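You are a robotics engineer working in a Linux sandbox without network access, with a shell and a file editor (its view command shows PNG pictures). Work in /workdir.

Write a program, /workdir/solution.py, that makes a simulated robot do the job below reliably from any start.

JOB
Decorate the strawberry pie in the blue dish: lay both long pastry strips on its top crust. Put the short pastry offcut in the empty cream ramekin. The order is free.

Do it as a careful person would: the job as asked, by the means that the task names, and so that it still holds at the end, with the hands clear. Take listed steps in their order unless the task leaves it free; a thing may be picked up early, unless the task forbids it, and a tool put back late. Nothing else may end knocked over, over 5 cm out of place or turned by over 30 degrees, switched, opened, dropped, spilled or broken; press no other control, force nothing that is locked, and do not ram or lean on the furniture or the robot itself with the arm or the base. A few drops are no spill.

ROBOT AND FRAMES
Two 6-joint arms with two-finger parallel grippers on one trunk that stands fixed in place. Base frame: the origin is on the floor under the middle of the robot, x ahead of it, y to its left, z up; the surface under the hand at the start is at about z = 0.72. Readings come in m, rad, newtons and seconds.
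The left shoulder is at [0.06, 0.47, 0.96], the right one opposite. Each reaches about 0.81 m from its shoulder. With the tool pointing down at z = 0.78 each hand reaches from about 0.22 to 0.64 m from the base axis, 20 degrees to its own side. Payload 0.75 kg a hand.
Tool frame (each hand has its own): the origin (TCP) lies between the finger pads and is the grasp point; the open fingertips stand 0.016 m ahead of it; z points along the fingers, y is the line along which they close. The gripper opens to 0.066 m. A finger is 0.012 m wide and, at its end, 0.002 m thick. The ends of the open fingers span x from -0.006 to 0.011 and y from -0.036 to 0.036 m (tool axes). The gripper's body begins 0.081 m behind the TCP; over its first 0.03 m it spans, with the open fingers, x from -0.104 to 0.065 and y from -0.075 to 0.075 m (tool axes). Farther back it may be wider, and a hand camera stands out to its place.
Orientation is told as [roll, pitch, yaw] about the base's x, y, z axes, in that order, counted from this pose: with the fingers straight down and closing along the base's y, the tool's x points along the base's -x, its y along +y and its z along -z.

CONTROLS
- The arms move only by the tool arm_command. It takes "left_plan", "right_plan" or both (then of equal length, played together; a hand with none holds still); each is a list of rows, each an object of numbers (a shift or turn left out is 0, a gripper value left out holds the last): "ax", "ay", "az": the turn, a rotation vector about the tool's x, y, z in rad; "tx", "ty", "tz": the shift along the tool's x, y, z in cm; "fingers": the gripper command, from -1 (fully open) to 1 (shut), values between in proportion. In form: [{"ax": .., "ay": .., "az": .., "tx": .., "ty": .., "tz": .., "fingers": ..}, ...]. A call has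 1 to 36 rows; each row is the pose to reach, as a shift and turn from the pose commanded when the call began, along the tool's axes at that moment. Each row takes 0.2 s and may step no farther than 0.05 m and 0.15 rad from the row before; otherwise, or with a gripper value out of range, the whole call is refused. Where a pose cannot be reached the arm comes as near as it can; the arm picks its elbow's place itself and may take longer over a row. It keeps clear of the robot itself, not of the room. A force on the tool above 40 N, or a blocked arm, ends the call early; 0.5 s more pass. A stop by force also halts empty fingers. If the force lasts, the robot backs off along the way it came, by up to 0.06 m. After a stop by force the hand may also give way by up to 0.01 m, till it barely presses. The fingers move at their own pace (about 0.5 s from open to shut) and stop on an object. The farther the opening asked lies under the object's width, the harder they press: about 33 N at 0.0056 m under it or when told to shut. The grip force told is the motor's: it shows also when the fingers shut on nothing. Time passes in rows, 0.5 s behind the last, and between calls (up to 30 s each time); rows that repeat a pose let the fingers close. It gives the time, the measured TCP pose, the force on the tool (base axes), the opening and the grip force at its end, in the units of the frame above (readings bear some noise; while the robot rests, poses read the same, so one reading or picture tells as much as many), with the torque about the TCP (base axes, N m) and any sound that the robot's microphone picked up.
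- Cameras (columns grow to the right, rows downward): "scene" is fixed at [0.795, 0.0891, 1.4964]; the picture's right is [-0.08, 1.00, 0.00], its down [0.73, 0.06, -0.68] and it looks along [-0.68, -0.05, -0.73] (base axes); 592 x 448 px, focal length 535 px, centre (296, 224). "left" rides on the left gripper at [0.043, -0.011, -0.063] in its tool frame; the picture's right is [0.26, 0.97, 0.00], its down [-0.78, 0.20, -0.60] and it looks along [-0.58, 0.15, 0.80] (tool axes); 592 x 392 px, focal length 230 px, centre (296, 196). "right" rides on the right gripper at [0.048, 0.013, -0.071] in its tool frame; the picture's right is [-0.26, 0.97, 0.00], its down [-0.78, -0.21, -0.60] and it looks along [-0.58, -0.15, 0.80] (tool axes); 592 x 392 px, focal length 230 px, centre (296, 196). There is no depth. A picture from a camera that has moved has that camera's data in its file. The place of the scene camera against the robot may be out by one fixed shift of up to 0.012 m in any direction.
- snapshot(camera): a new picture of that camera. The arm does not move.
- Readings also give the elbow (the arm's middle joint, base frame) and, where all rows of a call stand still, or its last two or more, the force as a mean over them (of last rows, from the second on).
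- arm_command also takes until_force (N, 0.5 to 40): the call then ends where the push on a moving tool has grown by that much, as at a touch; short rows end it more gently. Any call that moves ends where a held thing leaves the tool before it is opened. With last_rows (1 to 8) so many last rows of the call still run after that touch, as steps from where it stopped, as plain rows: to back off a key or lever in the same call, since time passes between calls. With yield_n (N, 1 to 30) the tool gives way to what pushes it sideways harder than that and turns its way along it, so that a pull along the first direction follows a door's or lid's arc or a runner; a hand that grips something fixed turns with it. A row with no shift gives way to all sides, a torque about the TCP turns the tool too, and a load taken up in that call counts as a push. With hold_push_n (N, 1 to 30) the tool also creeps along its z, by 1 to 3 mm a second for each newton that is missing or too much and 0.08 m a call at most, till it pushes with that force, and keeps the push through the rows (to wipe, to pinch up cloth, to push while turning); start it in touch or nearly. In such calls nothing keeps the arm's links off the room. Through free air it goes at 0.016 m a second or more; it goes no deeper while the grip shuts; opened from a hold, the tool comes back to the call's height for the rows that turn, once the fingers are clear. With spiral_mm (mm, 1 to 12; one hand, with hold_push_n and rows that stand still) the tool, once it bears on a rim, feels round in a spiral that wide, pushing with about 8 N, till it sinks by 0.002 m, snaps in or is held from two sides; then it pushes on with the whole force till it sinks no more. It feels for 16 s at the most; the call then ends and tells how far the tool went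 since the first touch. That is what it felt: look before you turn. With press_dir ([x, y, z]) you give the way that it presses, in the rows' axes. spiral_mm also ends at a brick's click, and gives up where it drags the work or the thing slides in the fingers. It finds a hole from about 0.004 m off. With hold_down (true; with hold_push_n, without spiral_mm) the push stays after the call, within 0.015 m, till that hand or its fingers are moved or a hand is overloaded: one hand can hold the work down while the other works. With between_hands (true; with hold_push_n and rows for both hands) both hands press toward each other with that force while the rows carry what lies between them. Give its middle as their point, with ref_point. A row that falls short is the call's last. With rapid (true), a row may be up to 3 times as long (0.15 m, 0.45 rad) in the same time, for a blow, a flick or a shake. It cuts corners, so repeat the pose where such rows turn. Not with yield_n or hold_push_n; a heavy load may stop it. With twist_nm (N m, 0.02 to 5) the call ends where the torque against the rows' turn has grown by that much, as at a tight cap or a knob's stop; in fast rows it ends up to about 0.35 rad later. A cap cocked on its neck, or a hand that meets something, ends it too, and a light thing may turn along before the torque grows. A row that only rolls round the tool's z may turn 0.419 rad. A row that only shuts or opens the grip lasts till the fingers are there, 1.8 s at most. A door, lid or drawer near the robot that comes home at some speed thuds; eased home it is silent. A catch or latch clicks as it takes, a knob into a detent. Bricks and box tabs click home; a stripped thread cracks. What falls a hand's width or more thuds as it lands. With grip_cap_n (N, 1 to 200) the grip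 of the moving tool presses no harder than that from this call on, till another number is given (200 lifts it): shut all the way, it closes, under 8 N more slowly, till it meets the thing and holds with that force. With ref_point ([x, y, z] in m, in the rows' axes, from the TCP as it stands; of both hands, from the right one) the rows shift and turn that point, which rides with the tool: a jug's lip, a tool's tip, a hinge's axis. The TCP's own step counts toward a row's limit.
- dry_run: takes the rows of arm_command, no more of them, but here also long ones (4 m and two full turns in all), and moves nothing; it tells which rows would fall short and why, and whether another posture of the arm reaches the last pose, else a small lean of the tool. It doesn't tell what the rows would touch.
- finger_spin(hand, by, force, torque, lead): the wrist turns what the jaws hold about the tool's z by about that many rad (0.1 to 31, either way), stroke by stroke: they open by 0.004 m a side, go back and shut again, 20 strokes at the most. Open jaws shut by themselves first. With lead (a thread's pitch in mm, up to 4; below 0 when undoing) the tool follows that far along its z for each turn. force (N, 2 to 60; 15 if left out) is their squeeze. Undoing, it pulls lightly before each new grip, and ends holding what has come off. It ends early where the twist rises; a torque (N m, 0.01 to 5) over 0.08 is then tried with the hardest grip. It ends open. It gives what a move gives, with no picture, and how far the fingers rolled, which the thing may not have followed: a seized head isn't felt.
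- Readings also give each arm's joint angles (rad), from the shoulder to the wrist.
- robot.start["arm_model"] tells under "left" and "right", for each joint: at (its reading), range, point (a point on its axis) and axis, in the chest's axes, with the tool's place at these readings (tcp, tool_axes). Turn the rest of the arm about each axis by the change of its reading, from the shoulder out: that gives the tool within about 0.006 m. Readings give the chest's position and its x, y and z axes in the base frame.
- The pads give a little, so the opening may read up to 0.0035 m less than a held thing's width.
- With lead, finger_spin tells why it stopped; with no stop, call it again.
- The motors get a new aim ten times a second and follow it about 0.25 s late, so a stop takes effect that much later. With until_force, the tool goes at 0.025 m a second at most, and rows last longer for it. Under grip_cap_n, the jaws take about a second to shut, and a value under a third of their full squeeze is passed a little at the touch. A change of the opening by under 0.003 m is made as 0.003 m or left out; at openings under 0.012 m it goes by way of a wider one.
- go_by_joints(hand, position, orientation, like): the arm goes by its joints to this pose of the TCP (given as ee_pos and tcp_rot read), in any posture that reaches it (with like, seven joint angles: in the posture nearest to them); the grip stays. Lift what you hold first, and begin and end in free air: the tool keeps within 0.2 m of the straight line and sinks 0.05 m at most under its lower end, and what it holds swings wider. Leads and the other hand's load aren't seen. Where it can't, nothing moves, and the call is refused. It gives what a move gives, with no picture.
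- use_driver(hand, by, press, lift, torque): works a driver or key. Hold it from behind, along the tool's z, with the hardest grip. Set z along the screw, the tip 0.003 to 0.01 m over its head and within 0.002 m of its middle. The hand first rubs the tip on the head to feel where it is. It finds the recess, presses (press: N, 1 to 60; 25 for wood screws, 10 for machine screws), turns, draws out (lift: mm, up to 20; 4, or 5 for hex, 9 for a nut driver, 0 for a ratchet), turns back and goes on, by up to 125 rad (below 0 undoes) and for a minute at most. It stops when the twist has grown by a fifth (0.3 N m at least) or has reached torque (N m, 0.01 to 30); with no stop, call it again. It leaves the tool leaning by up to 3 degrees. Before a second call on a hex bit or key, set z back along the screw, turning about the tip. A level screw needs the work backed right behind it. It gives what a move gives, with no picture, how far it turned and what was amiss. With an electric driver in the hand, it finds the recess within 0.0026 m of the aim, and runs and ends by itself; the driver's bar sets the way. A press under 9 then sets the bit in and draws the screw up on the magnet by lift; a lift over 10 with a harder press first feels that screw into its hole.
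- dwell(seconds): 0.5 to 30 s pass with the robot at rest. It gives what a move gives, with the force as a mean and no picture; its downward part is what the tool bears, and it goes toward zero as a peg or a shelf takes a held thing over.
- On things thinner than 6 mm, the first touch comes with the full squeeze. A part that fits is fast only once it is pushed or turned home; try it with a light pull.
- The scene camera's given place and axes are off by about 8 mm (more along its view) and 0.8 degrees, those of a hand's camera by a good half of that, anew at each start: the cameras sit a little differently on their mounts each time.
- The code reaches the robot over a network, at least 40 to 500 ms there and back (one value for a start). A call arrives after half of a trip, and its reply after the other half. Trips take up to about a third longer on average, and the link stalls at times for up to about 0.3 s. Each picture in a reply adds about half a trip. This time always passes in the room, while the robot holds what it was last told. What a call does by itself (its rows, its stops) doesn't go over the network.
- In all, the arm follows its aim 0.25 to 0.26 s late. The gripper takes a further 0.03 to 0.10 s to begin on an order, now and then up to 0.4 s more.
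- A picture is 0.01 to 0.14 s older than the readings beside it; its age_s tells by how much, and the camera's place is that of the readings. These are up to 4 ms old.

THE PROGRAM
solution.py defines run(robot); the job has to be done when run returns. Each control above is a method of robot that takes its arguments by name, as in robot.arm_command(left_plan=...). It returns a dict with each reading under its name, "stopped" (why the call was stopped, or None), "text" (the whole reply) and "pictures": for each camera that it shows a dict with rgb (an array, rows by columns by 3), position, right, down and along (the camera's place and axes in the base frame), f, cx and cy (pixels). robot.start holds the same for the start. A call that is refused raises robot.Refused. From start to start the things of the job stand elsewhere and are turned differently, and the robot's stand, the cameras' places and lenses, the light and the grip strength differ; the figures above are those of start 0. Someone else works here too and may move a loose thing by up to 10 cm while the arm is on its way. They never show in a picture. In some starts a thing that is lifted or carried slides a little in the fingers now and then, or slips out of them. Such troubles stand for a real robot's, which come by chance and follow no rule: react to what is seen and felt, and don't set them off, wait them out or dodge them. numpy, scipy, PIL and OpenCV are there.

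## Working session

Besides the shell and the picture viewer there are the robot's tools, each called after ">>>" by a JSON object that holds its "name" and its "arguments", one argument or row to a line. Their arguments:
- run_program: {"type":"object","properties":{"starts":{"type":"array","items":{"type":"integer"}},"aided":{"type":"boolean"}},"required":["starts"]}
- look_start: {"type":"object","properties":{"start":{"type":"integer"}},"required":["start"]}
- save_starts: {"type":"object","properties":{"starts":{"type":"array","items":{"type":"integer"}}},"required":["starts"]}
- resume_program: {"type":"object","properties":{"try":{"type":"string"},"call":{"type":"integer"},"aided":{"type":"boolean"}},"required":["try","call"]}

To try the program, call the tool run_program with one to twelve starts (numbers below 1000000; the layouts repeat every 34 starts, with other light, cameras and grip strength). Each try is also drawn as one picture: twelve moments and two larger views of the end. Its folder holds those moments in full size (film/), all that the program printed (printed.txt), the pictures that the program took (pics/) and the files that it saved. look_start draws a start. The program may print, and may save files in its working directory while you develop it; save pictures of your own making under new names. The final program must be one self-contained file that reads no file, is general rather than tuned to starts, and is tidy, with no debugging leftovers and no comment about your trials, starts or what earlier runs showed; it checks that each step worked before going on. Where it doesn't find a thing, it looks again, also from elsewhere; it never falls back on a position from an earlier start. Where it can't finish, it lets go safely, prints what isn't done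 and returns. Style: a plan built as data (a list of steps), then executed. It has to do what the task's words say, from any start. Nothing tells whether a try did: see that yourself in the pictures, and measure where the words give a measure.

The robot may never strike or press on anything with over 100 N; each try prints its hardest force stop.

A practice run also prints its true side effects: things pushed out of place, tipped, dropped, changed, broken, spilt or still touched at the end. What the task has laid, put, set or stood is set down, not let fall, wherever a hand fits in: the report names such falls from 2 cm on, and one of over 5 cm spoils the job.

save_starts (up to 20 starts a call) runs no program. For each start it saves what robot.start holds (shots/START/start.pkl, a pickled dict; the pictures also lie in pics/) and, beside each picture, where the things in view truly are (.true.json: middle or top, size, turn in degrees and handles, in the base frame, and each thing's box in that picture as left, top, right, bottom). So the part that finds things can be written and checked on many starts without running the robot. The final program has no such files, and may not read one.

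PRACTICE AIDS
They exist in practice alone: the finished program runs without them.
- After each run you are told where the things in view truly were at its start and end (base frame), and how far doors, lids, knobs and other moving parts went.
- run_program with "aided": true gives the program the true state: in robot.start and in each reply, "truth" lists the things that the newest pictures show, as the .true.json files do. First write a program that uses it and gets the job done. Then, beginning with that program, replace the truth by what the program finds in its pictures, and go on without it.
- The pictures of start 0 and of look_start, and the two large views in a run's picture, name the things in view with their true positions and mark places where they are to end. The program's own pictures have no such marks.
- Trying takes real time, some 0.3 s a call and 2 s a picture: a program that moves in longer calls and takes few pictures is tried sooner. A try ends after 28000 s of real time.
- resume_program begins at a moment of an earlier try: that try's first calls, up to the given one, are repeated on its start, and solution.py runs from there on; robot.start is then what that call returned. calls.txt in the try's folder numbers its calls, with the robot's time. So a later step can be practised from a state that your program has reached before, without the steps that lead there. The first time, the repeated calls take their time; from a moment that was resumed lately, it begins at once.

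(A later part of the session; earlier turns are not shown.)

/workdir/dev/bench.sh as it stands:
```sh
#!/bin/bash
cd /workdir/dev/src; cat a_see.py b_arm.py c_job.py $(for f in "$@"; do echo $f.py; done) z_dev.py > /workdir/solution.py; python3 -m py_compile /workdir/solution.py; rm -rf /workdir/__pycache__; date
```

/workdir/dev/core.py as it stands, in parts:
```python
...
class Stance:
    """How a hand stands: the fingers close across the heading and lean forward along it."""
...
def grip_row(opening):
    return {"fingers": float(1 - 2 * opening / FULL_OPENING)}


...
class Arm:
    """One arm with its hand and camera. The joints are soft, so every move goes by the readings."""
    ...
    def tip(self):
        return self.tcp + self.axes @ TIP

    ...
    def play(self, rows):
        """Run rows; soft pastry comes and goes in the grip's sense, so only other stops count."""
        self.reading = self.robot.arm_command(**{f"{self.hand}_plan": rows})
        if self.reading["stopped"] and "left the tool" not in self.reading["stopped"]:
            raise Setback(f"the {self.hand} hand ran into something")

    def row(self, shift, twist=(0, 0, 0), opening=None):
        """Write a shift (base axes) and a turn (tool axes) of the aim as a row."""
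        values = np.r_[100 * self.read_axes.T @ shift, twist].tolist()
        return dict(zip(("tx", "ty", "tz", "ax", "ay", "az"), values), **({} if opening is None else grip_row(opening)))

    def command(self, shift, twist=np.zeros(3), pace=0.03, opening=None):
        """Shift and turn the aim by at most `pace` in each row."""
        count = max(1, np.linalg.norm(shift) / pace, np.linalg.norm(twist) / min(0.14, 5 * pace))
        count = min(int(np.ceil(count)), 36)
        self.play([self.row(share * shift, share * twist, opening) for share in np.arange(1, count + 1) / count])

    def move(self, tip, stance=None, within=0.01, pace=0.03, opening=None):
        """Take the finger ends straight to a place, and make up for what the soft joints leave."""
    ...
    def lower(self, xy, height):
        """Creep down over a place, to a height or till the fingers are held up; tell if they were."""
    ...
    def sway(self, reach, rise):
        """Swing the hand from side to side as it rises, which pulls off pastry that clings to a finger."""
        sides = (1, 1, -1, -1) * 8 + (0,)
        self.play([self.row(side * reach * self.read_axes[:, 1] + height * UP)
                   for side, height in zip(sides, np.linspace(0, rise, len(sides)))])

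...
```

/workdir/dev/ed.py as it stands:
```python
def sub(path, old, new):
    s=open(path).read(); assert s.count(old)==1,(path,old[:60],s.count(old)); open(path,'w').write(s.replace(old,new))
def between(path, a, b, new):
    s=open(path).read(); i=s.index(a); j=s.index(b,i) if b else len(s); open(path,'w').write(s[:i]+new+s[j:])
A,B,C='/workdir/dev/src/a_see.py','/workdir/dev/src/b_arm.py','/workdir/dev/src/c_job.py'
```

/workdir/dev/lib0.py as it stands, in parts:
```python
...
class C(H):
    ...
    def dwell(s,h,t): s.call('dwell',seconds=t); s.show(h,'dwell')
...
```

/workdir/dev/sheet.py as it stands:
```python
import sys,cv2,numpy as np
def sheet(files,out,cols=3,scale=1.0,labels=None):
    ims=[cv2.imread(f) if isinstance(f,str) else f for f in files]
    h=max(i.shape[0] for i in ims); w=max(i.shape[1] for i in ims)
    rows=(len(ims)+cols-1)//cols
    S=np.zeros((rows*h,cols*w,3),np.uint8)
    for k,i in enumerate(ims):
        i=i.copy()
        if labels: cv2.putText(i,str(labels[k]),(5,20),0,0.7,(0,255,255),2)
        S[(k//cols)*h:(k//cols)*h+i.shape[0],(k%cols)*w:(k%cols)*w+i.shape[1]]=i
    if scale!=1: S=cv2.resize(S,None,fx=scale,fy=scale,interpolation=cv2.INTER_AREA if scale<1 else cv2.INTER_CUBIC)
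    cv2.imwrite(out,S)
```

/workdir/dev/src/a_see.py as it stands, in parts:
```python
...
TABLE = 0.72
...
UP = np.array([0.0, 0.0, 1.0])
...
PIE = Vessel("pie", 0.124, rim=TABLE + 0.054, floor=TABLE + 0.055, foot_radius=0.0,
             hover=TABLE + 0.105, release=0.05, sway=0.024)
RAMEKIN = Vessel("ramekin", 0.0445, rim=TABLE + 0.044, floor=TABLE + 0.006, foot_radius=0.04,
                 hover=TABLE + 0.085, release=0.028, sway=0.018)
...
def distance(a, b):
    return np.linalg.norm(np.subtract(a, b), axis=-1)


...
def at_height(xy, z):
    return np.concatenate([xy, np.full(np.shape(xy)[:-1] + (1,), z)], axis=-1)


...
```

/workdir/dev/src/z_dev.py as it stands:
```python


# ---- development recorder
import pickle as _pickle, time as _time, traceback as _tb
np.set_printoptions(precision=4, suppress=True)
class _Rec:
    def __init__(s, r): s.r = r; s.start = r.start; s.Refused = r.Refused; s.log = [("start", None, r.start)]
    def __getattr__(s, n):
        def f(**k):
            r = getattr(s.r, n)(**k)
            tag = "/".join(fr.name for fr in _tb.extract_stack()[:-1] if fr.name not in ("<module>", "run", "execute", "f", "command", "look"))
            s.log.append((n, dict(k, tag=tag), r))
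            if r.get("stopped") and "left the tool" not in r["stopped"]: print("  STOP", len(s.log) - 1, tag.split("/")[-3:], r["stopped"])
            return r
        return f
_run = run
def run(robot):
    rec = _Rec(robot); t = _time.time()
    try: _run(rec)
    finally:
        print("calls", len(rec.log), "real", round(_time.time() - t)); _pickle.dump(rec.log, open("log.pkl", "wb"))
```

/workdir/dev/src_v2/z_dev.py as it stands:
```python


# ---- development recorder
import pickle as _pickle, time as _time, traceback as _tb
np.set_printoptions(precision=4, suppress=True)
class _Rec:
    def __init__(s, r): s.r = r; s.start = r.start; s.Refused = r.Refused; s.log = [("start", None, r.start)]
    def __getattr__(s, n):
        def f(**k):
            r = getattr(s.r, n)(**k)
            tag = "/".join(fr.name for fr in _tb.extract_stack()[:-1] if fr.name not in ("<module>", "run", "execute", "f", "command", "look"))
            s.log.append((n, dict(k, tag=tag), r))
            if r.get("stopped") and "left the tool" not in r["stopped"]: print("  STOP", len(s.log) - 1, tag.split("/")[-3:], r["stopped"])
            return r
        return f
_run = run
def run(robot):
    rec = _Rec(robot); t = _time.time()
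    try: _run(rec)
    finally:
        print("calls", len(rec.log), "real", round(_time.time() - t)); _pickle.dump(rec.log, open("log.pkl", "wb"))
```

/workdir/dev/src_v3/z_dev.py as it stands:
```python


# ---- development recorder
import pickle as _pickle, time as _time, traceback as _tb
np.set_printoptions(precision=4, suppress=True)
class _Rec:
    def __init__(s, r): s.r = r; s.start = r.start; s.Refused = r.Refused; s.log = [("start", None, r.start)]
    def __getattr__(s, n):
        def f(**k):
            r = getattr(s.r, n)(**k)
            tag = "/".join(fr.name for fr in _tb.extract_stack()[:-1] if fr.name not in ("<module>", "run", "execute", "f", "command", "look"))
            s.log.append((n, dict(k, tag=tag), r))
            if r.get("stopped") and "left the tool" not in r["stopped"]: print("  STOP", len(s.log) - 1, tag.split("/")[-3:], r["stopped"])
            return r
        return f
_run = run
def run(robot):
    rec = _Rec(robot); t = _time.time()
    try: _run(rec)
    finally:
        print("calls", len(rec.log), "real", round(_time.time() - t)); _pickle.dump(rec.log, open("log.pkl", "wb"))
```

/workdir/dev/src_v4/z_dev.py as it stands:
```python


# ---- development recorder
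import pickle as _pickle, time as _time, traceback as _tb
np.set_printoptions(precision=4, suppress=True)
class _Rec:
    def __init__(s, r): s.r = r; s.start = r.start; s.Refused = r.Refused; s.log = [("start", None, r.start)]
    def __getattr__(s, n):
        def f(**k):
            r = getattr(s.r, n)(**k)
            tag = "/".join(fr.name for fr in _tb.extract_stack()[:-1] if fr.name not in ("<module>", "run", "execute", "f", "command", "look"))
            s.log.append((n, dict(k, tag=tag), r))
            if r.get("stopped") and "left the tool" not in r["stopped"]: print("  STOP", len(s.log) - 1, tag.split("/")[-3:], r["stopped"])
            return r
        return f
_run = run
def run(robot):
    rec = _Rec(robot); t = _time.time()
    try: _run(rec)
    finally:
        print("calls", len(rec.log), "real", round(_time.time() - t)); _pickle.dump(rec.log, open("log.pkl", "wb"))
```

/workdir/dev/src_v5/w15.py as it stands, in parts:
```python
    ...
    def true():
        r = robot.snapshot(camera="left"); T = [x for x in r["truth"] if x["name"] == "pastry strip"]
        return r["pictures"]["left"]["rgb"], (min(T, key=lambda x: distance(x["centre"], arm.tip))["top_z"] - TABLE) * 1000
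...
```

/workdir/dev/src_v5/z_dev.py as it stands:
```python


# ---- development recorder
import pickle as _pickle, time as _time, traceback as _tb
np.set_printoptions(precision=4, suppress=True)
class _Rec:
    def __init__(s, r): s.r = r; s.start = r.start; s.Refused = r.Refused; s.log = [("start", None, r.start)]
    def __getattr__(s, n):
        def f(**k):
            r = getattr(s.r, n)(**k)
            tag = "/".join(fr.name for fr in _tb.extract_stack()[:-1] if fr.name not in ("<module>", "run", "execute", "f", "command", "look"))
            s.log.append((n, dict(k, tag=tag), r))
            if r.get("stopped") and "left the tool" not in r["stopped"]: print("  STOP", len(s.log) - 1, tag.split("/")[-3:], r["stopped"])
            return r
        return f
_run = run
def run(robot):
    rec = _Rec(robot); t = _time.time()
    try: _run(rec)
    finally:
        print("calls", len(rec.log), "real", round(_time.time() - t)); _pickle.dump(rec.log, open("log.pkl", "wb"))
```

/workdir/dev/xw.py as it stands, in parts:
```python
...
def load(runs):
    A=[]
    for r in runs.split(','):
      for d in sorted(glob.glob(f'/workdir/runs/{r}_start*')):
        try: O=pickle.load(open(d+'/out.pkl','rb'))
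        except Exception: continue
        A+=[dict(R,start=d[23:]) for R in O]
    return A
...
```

View /workdir/dev/view/a.png

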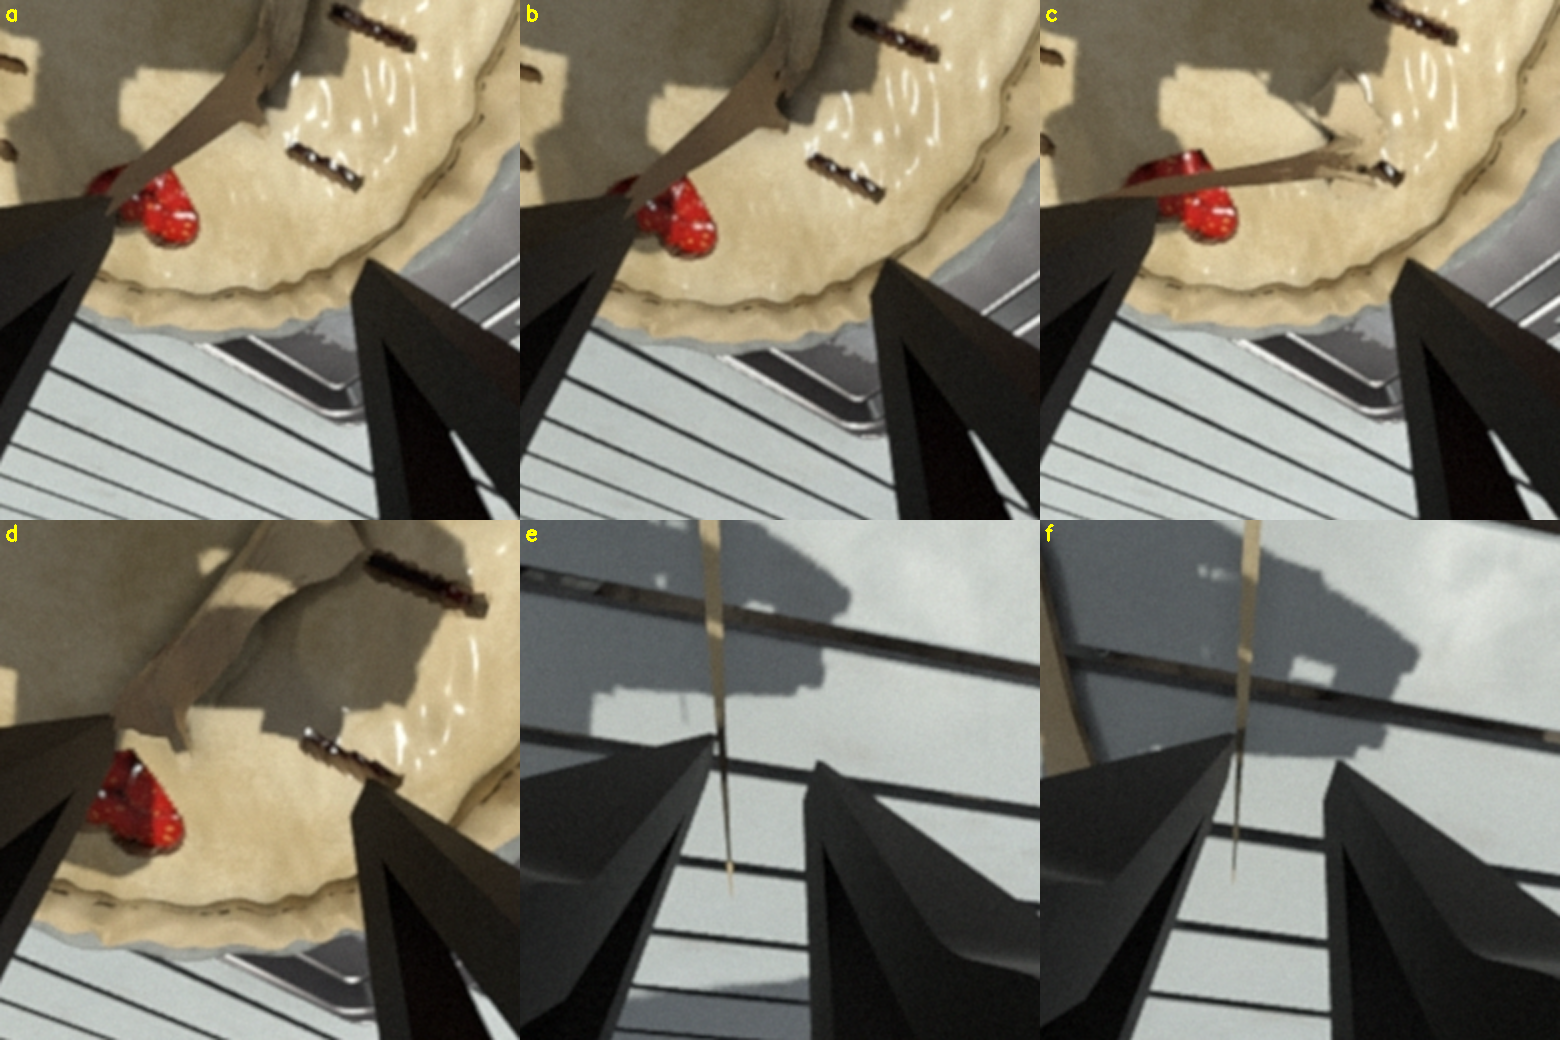

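```bash
cd /workdir && cat > dev/src/y2.py <<'E'


def run(robot):
    def st(tag=""):
        r = robot.snapshot(camera=HAND)
        T = [t for t in r["truth"] if t["name"] == "pastry " + KIND]
        if not T: print(tag, "?", end=" | "); return True
        t = min(T, key=lambda t: distance(t["centre"], arm.tip)); c = np.array(t["corners"])
        held = t["top_z"] > arm.tip[2] - 0.012
        print(f"{tag} {'H' if held else 'f'} z{(arm.tip[2]-TABLE)*1000:.0f} top{(t['top_z']-TABLE)*1000:.0f} L{distance(c[:, None], c).max()*1000:.0f}", end=" | ")
        return held
    arm = Arm.__new__(Arm); arm.robot, arm.hand, arm.reading, arm.error = robot, HAND, robot.start, np.eye(3)
    if HAND + "_ee_pos" not in robot.start: arm.reading = robot.dwell(seconds=0.5)
    a = arm.axes; arm.stance = base = Stance(np.arctan2(-a[1, 0], -a[0, 0]), 0.03); home = arm.tip
    V = PIE if KIND == "strip" else RAMEKIN
    G = lambda w: grip_row(w / 1000)
    def R(x=0, y=0, z=0, w=None, t=(0, 0, 0)):
        return arm.row(z / 1000 * UP + arm.read_axes @ [x / 1000, y / 1000, 0], t, opening=w and w / 1000)
    def down(dx=0.0, dy=0.0):
        xy = home[:2] + (arm.read_axes @ [dx, dy, 0])[:2]
        arm.move(at_height(xy, V.floor + 0.016), base, within=0.005, pace=0.015); arm.lower(xy, V.floor - 0.012); print(f"[{(arm.tip[2]-V.floor)*1000:.0f}]", end="")
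    def up(): arm.move(at_height(home[:2], V.floor + 0.07), base, within=0.008, pace=0.01)
    def wipe(x, y): down(); arm.play([R(x=x * k / 6, y=y * k / 6) for k in range(1, 7)]); up()
    def lean(a): arm.move(at_height(home[:2], V.floor + 0.08), Stance(base.heading, a)); arm.sway(0.024, 0); h = st("l"); up()
    def shut(): arm.play([G(0)] * 4); arm.play([G(50)] * 4)
    def high(): arm.move(at_height(home[:2], V.floor + 0.22), base); arm.sway(0.024, 0); st("h"); up()
    def touch(): down(); up()
    st()
    for name in ORDER:
        eval(name)
        if not st(name): break
E
cat > dev/src/m.py <<'E'
HAND, KIND = "left", "strip"
ORDER = ["touch()", "wipe(30,0)", "wipe(-30,0)", "wipe(0,30)", "wipe(0,-30)", "lean(0.7)", "lean(-0.6)", "shut()", "high()"]
E
dev/bench.sh y2 m
```

```text
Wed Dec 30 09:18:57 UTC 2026
```

>>> {"name": "resume_program", "arguments": {
  "try": "049_start3",
  "call": 97,
  "aided": true
}}

```text
start 3: the program ran to its end; ended at 179 s after 24 calls; force stops 0; side effects: none; picture: runs/053_start3/film.png
truly, at the start (base frame, m): pastry offcut middle [0.379, -0.07, 0.722]; ramekin middle [0.28, -0.134, 0.743], turned 69.0 degrees; pastry strip middle [0.349, 0.028, 0.722]; strawberry pie middle [0.372, 0.337, 0.753]; pastry strip middle [0.449, 0.035, 0.722]; pie dish middle [0.372, 0.334, 0.751], turned 0.0 degrees; baking sheet middle [0.39, 0.33, 0.729], turned 0.0 degrees
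truly, at the end (base frame, m): pastry offcut middle [0.291, -0.151, 0.73]; ramekin middle [0.28, -0.134, 0.743], turned 69.0 degrees; pastry strip middle [0.349, 0.028, 0.722]; strawberry pie middle [0.37, 0.342, 0.753]; pastry strip middle [0.385, 0.354, 0.777]; pie dish middle [0.371, 0.338, 0.751], turned 1.0 degrees; baking sheet middle [0.39, 0.33, 0.729], turned 0.0 degrees
 H z148 top147 L104 | [-11]touch() H z125 top126 L86 | [-12]wipe(30,0) f z124 top72 L62 | calls 25 real 130
```

```bash
cd /workdir && python3 dev/lg.py 053_start3 calls | cut -c1-150; python3 dev/lg.py 053_start3 pics; python3 - <<'E'
import json,glob
d=json.load(open(glob.glob('/workdir/shots/3/pics/*scene.true.json')[0]))
for t in (d if isinstance(d,list) else d.get('things',d)):
    if 'pie' in t['name']: print({k:v for k,v in t.items() if k!='corners'})
E
```

```text
1 snap
2 move/play l 6 [ 3.1 -0.2 76.7] t 151.9 [0.4118, 0.3278, 0.8122] F [4.4, -1.6, 6.1] 0.05 
3 move/play l 1 [ 1.4 -4.3  5. ] t 152.9 [0.4079, 0.327, 0.8066] F [4.1, -0.4, 5.8] 0.05 
4 lower/play l 1 [ 0.8 -0.4 10. ] t 153.9 [0.4063, 0.3263, 0.7966] F [1.4, -1.9, 5.5] 0.05 
5 lower/play l 1 [ 0.9  1.  10. ] t 154.9 [0.4081, 0.3257, 0.7892] F [2.1, -1.7, 10.8] 0.05 
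6 lower/play l 1 [ 1.7 -0.1  6. ] t 155.9 [0.4093, 0.3256, 0.7859] F [2.8, -2.7, 14.9] 0.05 
7 lower/play l 1 [ 2. -1.  4.] t 156.9 [0.4095, 0.3269, 0.7831] F [-2.6, -0.9, 15.6] 0.05 
8 lower/play l 1 [ 1.1 -1.4  2.3] t 157.9 [0.4097, 0.3272, 0.7816] F [4.7, -2.7, 17.5] 0.05 
9 lower/play l 1 [ 0.9 -1.6  1.9] t 159.1 [0.4091, 0.3272, 0.7803] F [7.4, -3.7, 16.8] 0.05 
10 move/play l 9 [ -2.3  -0.6 -80.8] t 161.7 [0.3954, 0.3335, 0.8373] F [-2.9, 1.7, -9.7] 0.05 
11 move/play l 3 [ -9.4   8.  -24.3] t 163.1 [0.4076, 0.3288, 0.8609] F [-1.7, 0.9, -9.3] 0.05 
12 snap
13 move/play l 4 [ 0.2 -0.3 53.8] t 165.1 [0.4164, 0.324, 0.8257] F [3.6, -0.1, 6.5] 0.05 
14 move/play l 2 [ 7.4 -7.9 18. ] t 166.3 [0.4073, 0.3272, 0.8064] F [3.9, -1.4, 5.7] 0.05 
15 lower/play l 1 [ 0.5 -0.1 10. ] t 167.3 [0.4071, 0.3274, 0.7955] F [4.1, -2.5, 5.5] 0.05 
16 lower/play l 1 [0.4 0.  9.8] t 168.3 [0.4062, 0.3262, 0.7866] F [-1.1, -0.1, 9.4] 0.05 
17 lower/play l 1 [0.8 1.1 4.5] t 169.3 [0.4067, 0.3264, 0.7843] F [-4.4, 0.6, 13.8] 0.05 
18 lower/play l 1 [0.8 0.7 3.1] t 170.3 [0.408, 0.3266, 0.782] F [-5.2, 0.1, 17.1] 0.05 
19 lower/play l 1 [ 0.9 -0.3  2. ] t 171.3 [0.408, 0.3272, 0.7806] F [-11.5, 3.2, 16.2] 0.05 
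20 lower/play l 1 [ 0.5 -0.4  2. ] t 172.3 [0.4084, 0.3273, 0.7795] F [-5.3, 0.4, 18.6] 0.05 
21 wipe/play l 6 [30.  0. -0.] t 174.2 [0.4034, 0.3414, 0.7788] F [14.9, -18.6, 11.2] 0.05 
22 move/play l 9 [-19.1   0.3 -81.3] t 176.8 [0.3951, 0.3455, 0.8397] F [-0.7, 1.2, -9.3] 0.05 
23 move/play l 4 [-20.5   4.1 -22.2] t 178.4 [0.4082, 0.3287, 0.8605] F [-1.6, 1.3, -9.5] 0.05 
24 snap
{'name': 'strawberry pie', 'centre': [0.372, 0.337, 0.753], 'top_z': 0.787, 'box': [384, 229, 578, 368]}
{'name': 'pie dish', 'centre': [0.372, 0.334, 0.751], 'size': [0.272, 0.272, 0.054], 'yaw': 0.0, 'tilt': 0, 'foot_top_z': [0.724, 0.778], 'box': [380, 228, 585, 379]}
```

View /workdir/dev/view/a.png

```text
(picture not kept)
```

```bash
cd /workdir && for s in 045_start9 045_start46 049_start0 049_start9 049_start2; do echo == $s; tr '\n' '/' < runs/$s/printed.txt | cut -c1-400; echo; python3 dev/lg.py $s calls | grep -E "sway|set_opening" | awk '{print $1,$2,$3}' | tr '\n' ';' | cut -c1-400; echo; done
python3 - <<'E'
import sys; sys.path.insert(0,'/workdir/dev')
from ed import *
p='/workdir/dev/src/y2.py'
sub(p,"    st()\n    for name",'''    def feel(gain=3.0, least=-0.006):
        F = lambda: arm.reading[HAND + "_wrist_force"][2]
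        if arm.tip[2] > V.floor + 0.012: arm.move(at_height(home[:2], V.floor + 0.016), base, within=0.005, pace=0.015); arm.lower(home[:2], V.floor + 0.006)
        low = F(); print("[", end="")
        for _ in range(12):
            arm.command(-0.002 * UP); print(f"{(arm.tip[2]-V.floor)*1000:.0f}:{F():.0f}", end=" "); low = min(low, F())
            if F() > low + gain or arm.tip[2] < V.floor + least: break
        print("]", end="")
    def rub(x, y):
        t = arm.tip; arm.play([R(x=x * k / 6, y=y * k / 6) for k in range(1, 7)]); print(np.round((arm.tip - t) * 1000), np.round(arm.reading[HAND + "_wrist_force"]), end="")
    def half(): arm.move(at_height(arm.tip[:2], V.floor + 0.035), base, within=0.008, pace=0.01)
    st()
    for name''')
E
cat > dev/src/m.py <<'E'
HAND, KIND = "left", "strip"
ORDER = ["feel(), rub(25,0), half()", "feel(), rub(-25,0), half()", "feel(), rub(0,25), half()", "feel(), rub(0,-25), half()", "feel(5,-0.008), rub(25,0), half()"]
E
dev/bench.sh y2 m
```

```text
== 045_start9
o38R l2 W13.9 >10.4 2.1s >r H37 H33 ~H52 ~H45 n ok/s45L l2 W17.4 >13.0 2.1s >p H51 f56 n ok/s35L l2 W13.7 >10.2 2.5s n Setback: the strip did not come up./s41R l2 W7.3 >5.0 2.2s >t H122 f57 n Setback: the strip is not where it was./s30L l2 W8.4 >5.2 4.4s >p H51 f58 n ok/Setback: the strip is not where it was./s30L l2 W10.9 >7.1 2.5s >p H68 f69 n ok/calls 277 real 540/

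35 set_opening/play r;39 sway/play r;44 sway/play r;82 set_opening/play l;86 sway/play l;87 sway/play l;156 set_opening/play r;160 sway/play r;162 sway/play r;213 set_opening/play l;217 sway/play l;219 sway/play l;260 set_opening/play l;264 sway/play l;266 sway/play l;

== 045_start46
o38R l2 W14.4 >10.8 2.4s >r gone gone n Setback: the offcut does not show at the ramekin./s35L l2 W13.2 >9.9 1.8s >p H40 f54 n ok/s45L l2 W16.4 >12.3 1.6s n Setback: the strip did not come up./o36R l2 W8.5 >5.8 4.1s >r H45 f46 n ok/s45L l2 W12.2 >8.6 6.5s n Setback: the strip did not come up./s44L l2 W7.0 >5.0 3.0s >p H67 H77 ~H67 ~H61 y >p H54 H46 ~H44 ~H43 y >p H40 H44 ~H43 ~H43 y Setback: the s

39 set_opening/play r;43 sway/play r;45 sway/play r;89 set_opening/play l;93 sway/play l;94 sway/play l;169 set_opening/play r;173 sway/play r;176 sway/play r;246 set_opening/play l;250 sway/play l;253 sway/play l;276 set_opening/play l;280 sway/play l;283 sway/play l;306 set_opening/play l;310 sway/play l;313 sway/play l;335 set_opening/play l;341 sway/play l;346 sway/play l;364 sway/play l;368 s

== 049_start0
o37R 14.3 >10.7 6.9s >r H36 f38 n ok/wide s44L @14 16.8 >12.6 5.8s >p H57 H71 ~H67 ~H57 ~H63 n ok/s34L @5 13.1 >9.8 2.9s n Setback: the strip did not come up./s33L @-14 15.1 >11.3 2.3s >p gone gone n Setback: the strip does not show at the pie./s31L @5 10.5 >7.6 2.2s n Setback: the strip did not come up./s31L @14 17.4 >13.0 3.2s n Setback: the strip did not come up./s31L @5 9.3 >6.5 2.8s n Setback

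33 set_opening/play r;34 set_opening/play r;38 sway/play r;39 sway/play r;40 sway/play r;93 set_opening/play l;97 sway/play l;100 sway/play l;102 sway/play l;171 set_opening/play l;175 sway/play l;177 sway/play l;178 sway/play l;343 set_opening/play l;347 sway/play l;348 sway/play l;349 sway/play l;

== 049_start9
o38R 14.3 >10.7 4.7s >r H36 f35 n ok/s45L @14 17.2 >12.9 5.3s >p H65 H80 ~H80 ~H81 ~H83 n ok/s35L @5 14.2 >10.6 2.4s n Setback: the strip did not come up./s35L @14 12.6 >9.4 1.8s >p H38 f64^12 n ok/calls 185 real 688/

37 set_opening/play r;41 sway/play r;42 sway/play r;43 sway/play r;91 set_opening/play l;95 sway/play l;98 sway/play l;100 sway/play l;168 set_opening/play l;172 sway/play l;174 sway/play l;175 sway/play l;

== 049_start2
o37R 14.7 >11.0 3.1s >r H33 H37 ~H34 ~H37 ~H45 n ok/wide s44L @14 16.6 >12.4 3.0s >p H56 f78^10 n ok/s34L @5 13.4 >10.0 7.7s >p H38 f50^13 n ok/calls 155 real 466/

36 set_opening/play r;40 sway/play r;44 sway/play r;47 sway/play r;93 set_opening/play l;97 sway/play l;99 sway/play l;100 sway/play l;138 set_opening/play l;142 sway/play l;144 sway/play l;145 sway/play l;

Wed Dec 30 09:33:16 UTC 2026
```

>>> {"name": "resume_program", "arguments": {
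  "try": "049_start3",
  "call": 88,
  "aided": true
}}

```text
start 3: the program ran to its end; ended at 132 s after 9 calls; force stops 0; side effects: none; picture: runs/054_start3/film.png
truly, at the start (base frame, m): pastry offcut middle [0.379, -0.07, 0.722]; ramekin middle [0.28, -0.134, 0.743], turned 69.0 degrees; pastry strip middle [0.349, 0.028, 0.722]; strawberry pie middle [0.372, 0.337, 0.753]; pastry strip middle [0.449, 0.035, 0.722]; pie dish middle [0.372, 0.334, 0.751], turned 0.0 degrees; baking sheet middle [0.39, 0.33, 0.729], turned 0.0 degrees
truly, at the end (base frame, m): pastry offcut middle [0.291, -0.151, 0.73]; ramekin middle [0.28, -0.134, 0.743], turned 69.0 degrees; pastry strip middle [0.349, 0.028, 0.722]; strawberry pie middle [0.372, 0.337, 0.753]; pastry strip middle [0.381, 0.349, 0.778]; pie dish middle [0.372, 0.334, 0.751], turned 0.0 degrees; baking sheet middle [0.39, 0.33, 0.729], turned 0.0 degrees
 H z61 top62 L76 | [5:6 3:6 1:7 -0:8 ][-5. 14. -4.] [ 15. -14.   2.]feel(), rub(25,0), half() f z90 top61 L69 | calls 10 real 34
```

>>> {"name": "resume_program", "arguments": {
  "try": "049_start9",
  "call": 91,
  "aided": true
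}}

```text
start 9: the program ran to its end; ended at 178 s after 67 calls; force stops 0; side effects: none; picture: runs/055_start9/film.png
truly, at the start (base frame, m): pastry offcut middle [0.379, -0.07, 0.722]; ramekin middle [0.275, -0.206, 0.743], turned -97.0 degrees; pastry strip middle [0.349, 0.028, 0.722]; strawberry pie middle [0.372, 0.337, 0.753]; pastry strip middle [0.449, 0.035, 0.722]; pie dish middle [0.372, 0.334, 0.751], turned 0.0 degrees; baking sheet middle [0.39, 0.33, 0.729], turned 0.0 degrees
truly, at the end (base frame, m): pastry offcut middle [0.281, -0.21, 0.73]; ramekin middle [0.277, -0.207, 0.743], turned -98.0 degrees; pastry strip middle [0.349, 0.028, 0.722]; strawberry pie middle [0.372, 0.337, 0.753]; pastry strip middle [0.362, 0.344, 0.776]; pie dish middle [0.372, 0.334, 0.751], turned 0.0 degrees; baking sheet middle [0.39, 0.33, 0.729], turned 0.0 degrees
 H z62 top64 L80 | [5:5 4:5 2:6 0:7 ][-4. 13. -4.] [ 16. -14.   2.]feel(), rub(25,0), half() H z88 top87 L70 | [4:6 2:6 1:7 -0:8 -2:9 ][  5. -10.  -3.] [-16.  17.  10.]feel(), rub(-25,0), half() H z92 top91 L90 | [4:6 2:7 1:6 -1:8 -3:8 ][15.  5. -3.] [-18.   1.   7.]feel(), rub(0,25), half() H z91 top90 L80 | [5:6 2:5 1:6 -1:8 -2:8 ][-16.  -5.  -3.] [20. -1.  2.]feel(), rub(0,-25), half() H z90 top95 L100 | [4:5 2:6 1:5 -1:5 -2:7 -4:8 -5:12 ][-5. 12. -3.] [ 15. -15.   2.]feel(5,-0.008), rub(25,0), half() f z89 top61 L109 | calls 68 real 413
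```

>>> {"name": "resume_program", "arguments": {
  "try": "049_start0",
  "call": 93,
  "aided": true
}}

```text
start 0: the program ran to its end; ended at 149 s after 20 calls; force stops 0; side effects: none; picture: runs/056_start0/film.png
truly, at the start (base frame, m): pastry offcut middle [0.379, -0.07, 0.722]; ramekin middle [0.255, -0.263, 0.743], turned -52.0 degrees; pastry strip middle [0.349, 0.028, 0.722]; strawberry pie middle [0.372, 0.337, 0.753]; pastry strip middle [0.449, 0.035, 0.722]; pie dish middle [0.372, 0.334, 0.751], turned 0.0 degrees; baking sheet middle [0.39, 0.33, 0.729], turned 0.0 degrees
truly, at the end (base frame, m): pastry offcut middle [0.252, -0.272, 0.73]; ramekin middle [0.256, -0.263, 0.743], turned -51.0 degrees; pastry strip middle [0.349, 0.028, 0.722]; strawberry pie middle [0.372, 0.336, 0.753]; pastry strip middle [0.427, 0.332, 0.777]; pie dish middle [0.372, 0.334, 0.751], turned 0.0 degrees; baking sheet middle [0.39, 0.33, 0.729], turned 0.0 degrees
 H z62 top68 L70 | [5:4 ][-9. 18. -7.] [ 16. -11.  -3.]feel(), rub(25,0), half() H z88 top91 L62 | [5:7 2:7 1:7 -0:9 -1:10 ][  6. -12.  -3.] [-15.  15.  10.]feel(), rub(-25,0), half() f z91 top61 L99 | calls 21 real 152
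```

```bash
cd /workdir && cat > dev/src/m.py <<'E'
HAND, KIND = "right", "offcut"
ORDER = ["feel(3), half()", "feel(3), rub(18,0), half()", "feel(3), rub(-18,0), half()", "feel(6), rub(18,0), half()", "feel(6), rub(-18,0), half()"]
E
dev/bench.sh y2 m
```

```text
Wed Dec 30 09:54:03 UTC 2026
```

>>> {"name": "resume_program", "arguments": {
  "try": "049_start2",
  "call": 36,
  "aided": true
}}

```text
start 2: the program ran to its end; ended at 66 s after 17 calls; force stops 0; side effects: none; picture: runs/057_start2/film.png
truly, at the start (base frame, m): pastry offcut middle [0.379, -0.07, 0.722]; ramekin middle [0.354, -0.291, 0.743], turned -179.0 degrees; pastry strip middle [0.349, 0.028, 0.722]; strawberry pie middle [0.372, 0.337, 0.753]; pastry strip middle [0.449, 0.035, 0.722]; pie dish middle [0.372, 0.334, 0.751], turned 0.0 degrees; baking sheet middle [0.39, 0.33, 0.729], turned 0.0 degrees
truly, at the end (base frame, m): pastry offcut middle [0.355, -0.311, 0.729]; ramekin middle [0.342, -0.304, 0.743], turned -177.0 degrees; pastry strip middle [0.349, 0.028, 0.722]; strawberry pie middle [0.372, 0.337, 0.753]; pastry strip middle [0.449, 0.035, 0.722]; pie dish middle [0.372, 0.334, 0.751], turned 0.0 degrees; baking sheet middle [0.39, 0.33, 0.729], turned 0.0 degrees
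 H z11 top13 L34 | [4:6 4:10 ]feel(3), half() H z41 top41 L38 | [4:8 4:11 ][ -3. -10.  -0.] [11. 10.  8.]feel(3), rub(18,0), half() f z41 top12 L42 | calls 18 real 80
```

>>> {"name": "resume_program", "arguments": {
  "try": "045_start9",
  "call": 35,
  "aided": true
}}

```text
start 9: the program ran to its end; ended at 48 s after 17 calls; force stops 0; side effects: none; picture: runs/058_start9/film.png
truly, at the start (base frame, m): pastry offcut middle [0.379, -0.07, 0.722]; ramekin middle [0.275, -0.206, 0.743], turned -97.0 degrees; pastry strip middle [0.349, 0.028, 0.722]; strawberry pie middle [0.372, 0.337, 0.753]; pastry strip middle [0.449, 0.035, 0.722]; pie dish middle [0.372, 0.334, 0.751], turned 0.0 degrees; baking sheet middle [0.39, 0.33, 0.729], turned 0.0 degrees
truly, at the end (base frame, m): pastry offcut middle [0.256, -0.214, 0.729]; ramekin middle [0.267, -0.218, 0.743], turned -99.0 degrees; pastry strip middle [0.349, 0.028, 0.722]; strawberry pie middle [0.372, 0.337, 0.753]; pastry strip middle [0.449, 0.035, 0.722]; pie dish middle [0.372, 0.334, 0.751], turned 0.0 degrees; baking sheet middle [0.39, 0.33, 0.729], turned 0.0 degrees
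 H z12 top14 L37 | [6:9 ]feel(3), half() H z41 top43 L36 | [6:7 4:8 2:9 1:14 ][-5. -5.  0.] [11. 11.  7.]feel(3), rub(18,0), half() f z42 top11 L42 | calls 18 real 51
```

```bash
cd /workdir && python3 - <<'E'
import json,glob
for s in (3,4,8):
    d=json.load(open(glob.glob(f'/workdir/shots/{s}/pics/*scene.true.json')[0]))
    print(s,[(t['name'],t.get('centre'),t.get('size'),t.get('top_z')) for t in (d if isinstance(d,list) else d.get('things',d)) if 'pastry' not in t['name']])
import sys; sys.path.insert(0,'dev')
from lg import *
ims=[cv2.imread(glob.glob(f'/workdir/shots/{s}/pics/*scene.png')[0])[120:] for s in (0,1,2,4,6,8,10,13,21)]
sheet(ims,'dev/view/a.png',3,0.9,[str(s) for s in (0,1,2,4,6,8,10,13,21)])
E
```

```text
3 [('ramekin', [0.28, -0.134, 0.743], [0.09, 0.088, 0.046], None), ('strawberry pie', [0.372, 0.337, 0.753], None, 0.787), ('pie dish', [0.372, 0.334, 0.751], [0.272, 0.272, 0.054], None), ('baking sheet', [0.39, 0.33, 0.729], [0.459, 0.27, 0.019], None)]
4 [('ramekin', [0.615, -0.098, 0.743], [0.09, 0.088, 0.046], None), ('strawberry pie', [0.378, 0.36, 0.753], None, 0.787), ('pie dish', [0.38, 0.358, 0.751], [0.272, 0.272, 0.054], None), ('baking sheet', [0.396, 0.368, 0.729], [0.459, 0.27, 0.019], None)]
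8 [('ramekin', [0.242, -0.154, 0.743], [0.09, 0.088, 0.046], None), ('strawberry pie', [0.572, -0.096, 0.753], None, 0.787), ('pie dish', [0.57, -0.098, 0.751], [0.272, 0.272, 0.054], None)]
```

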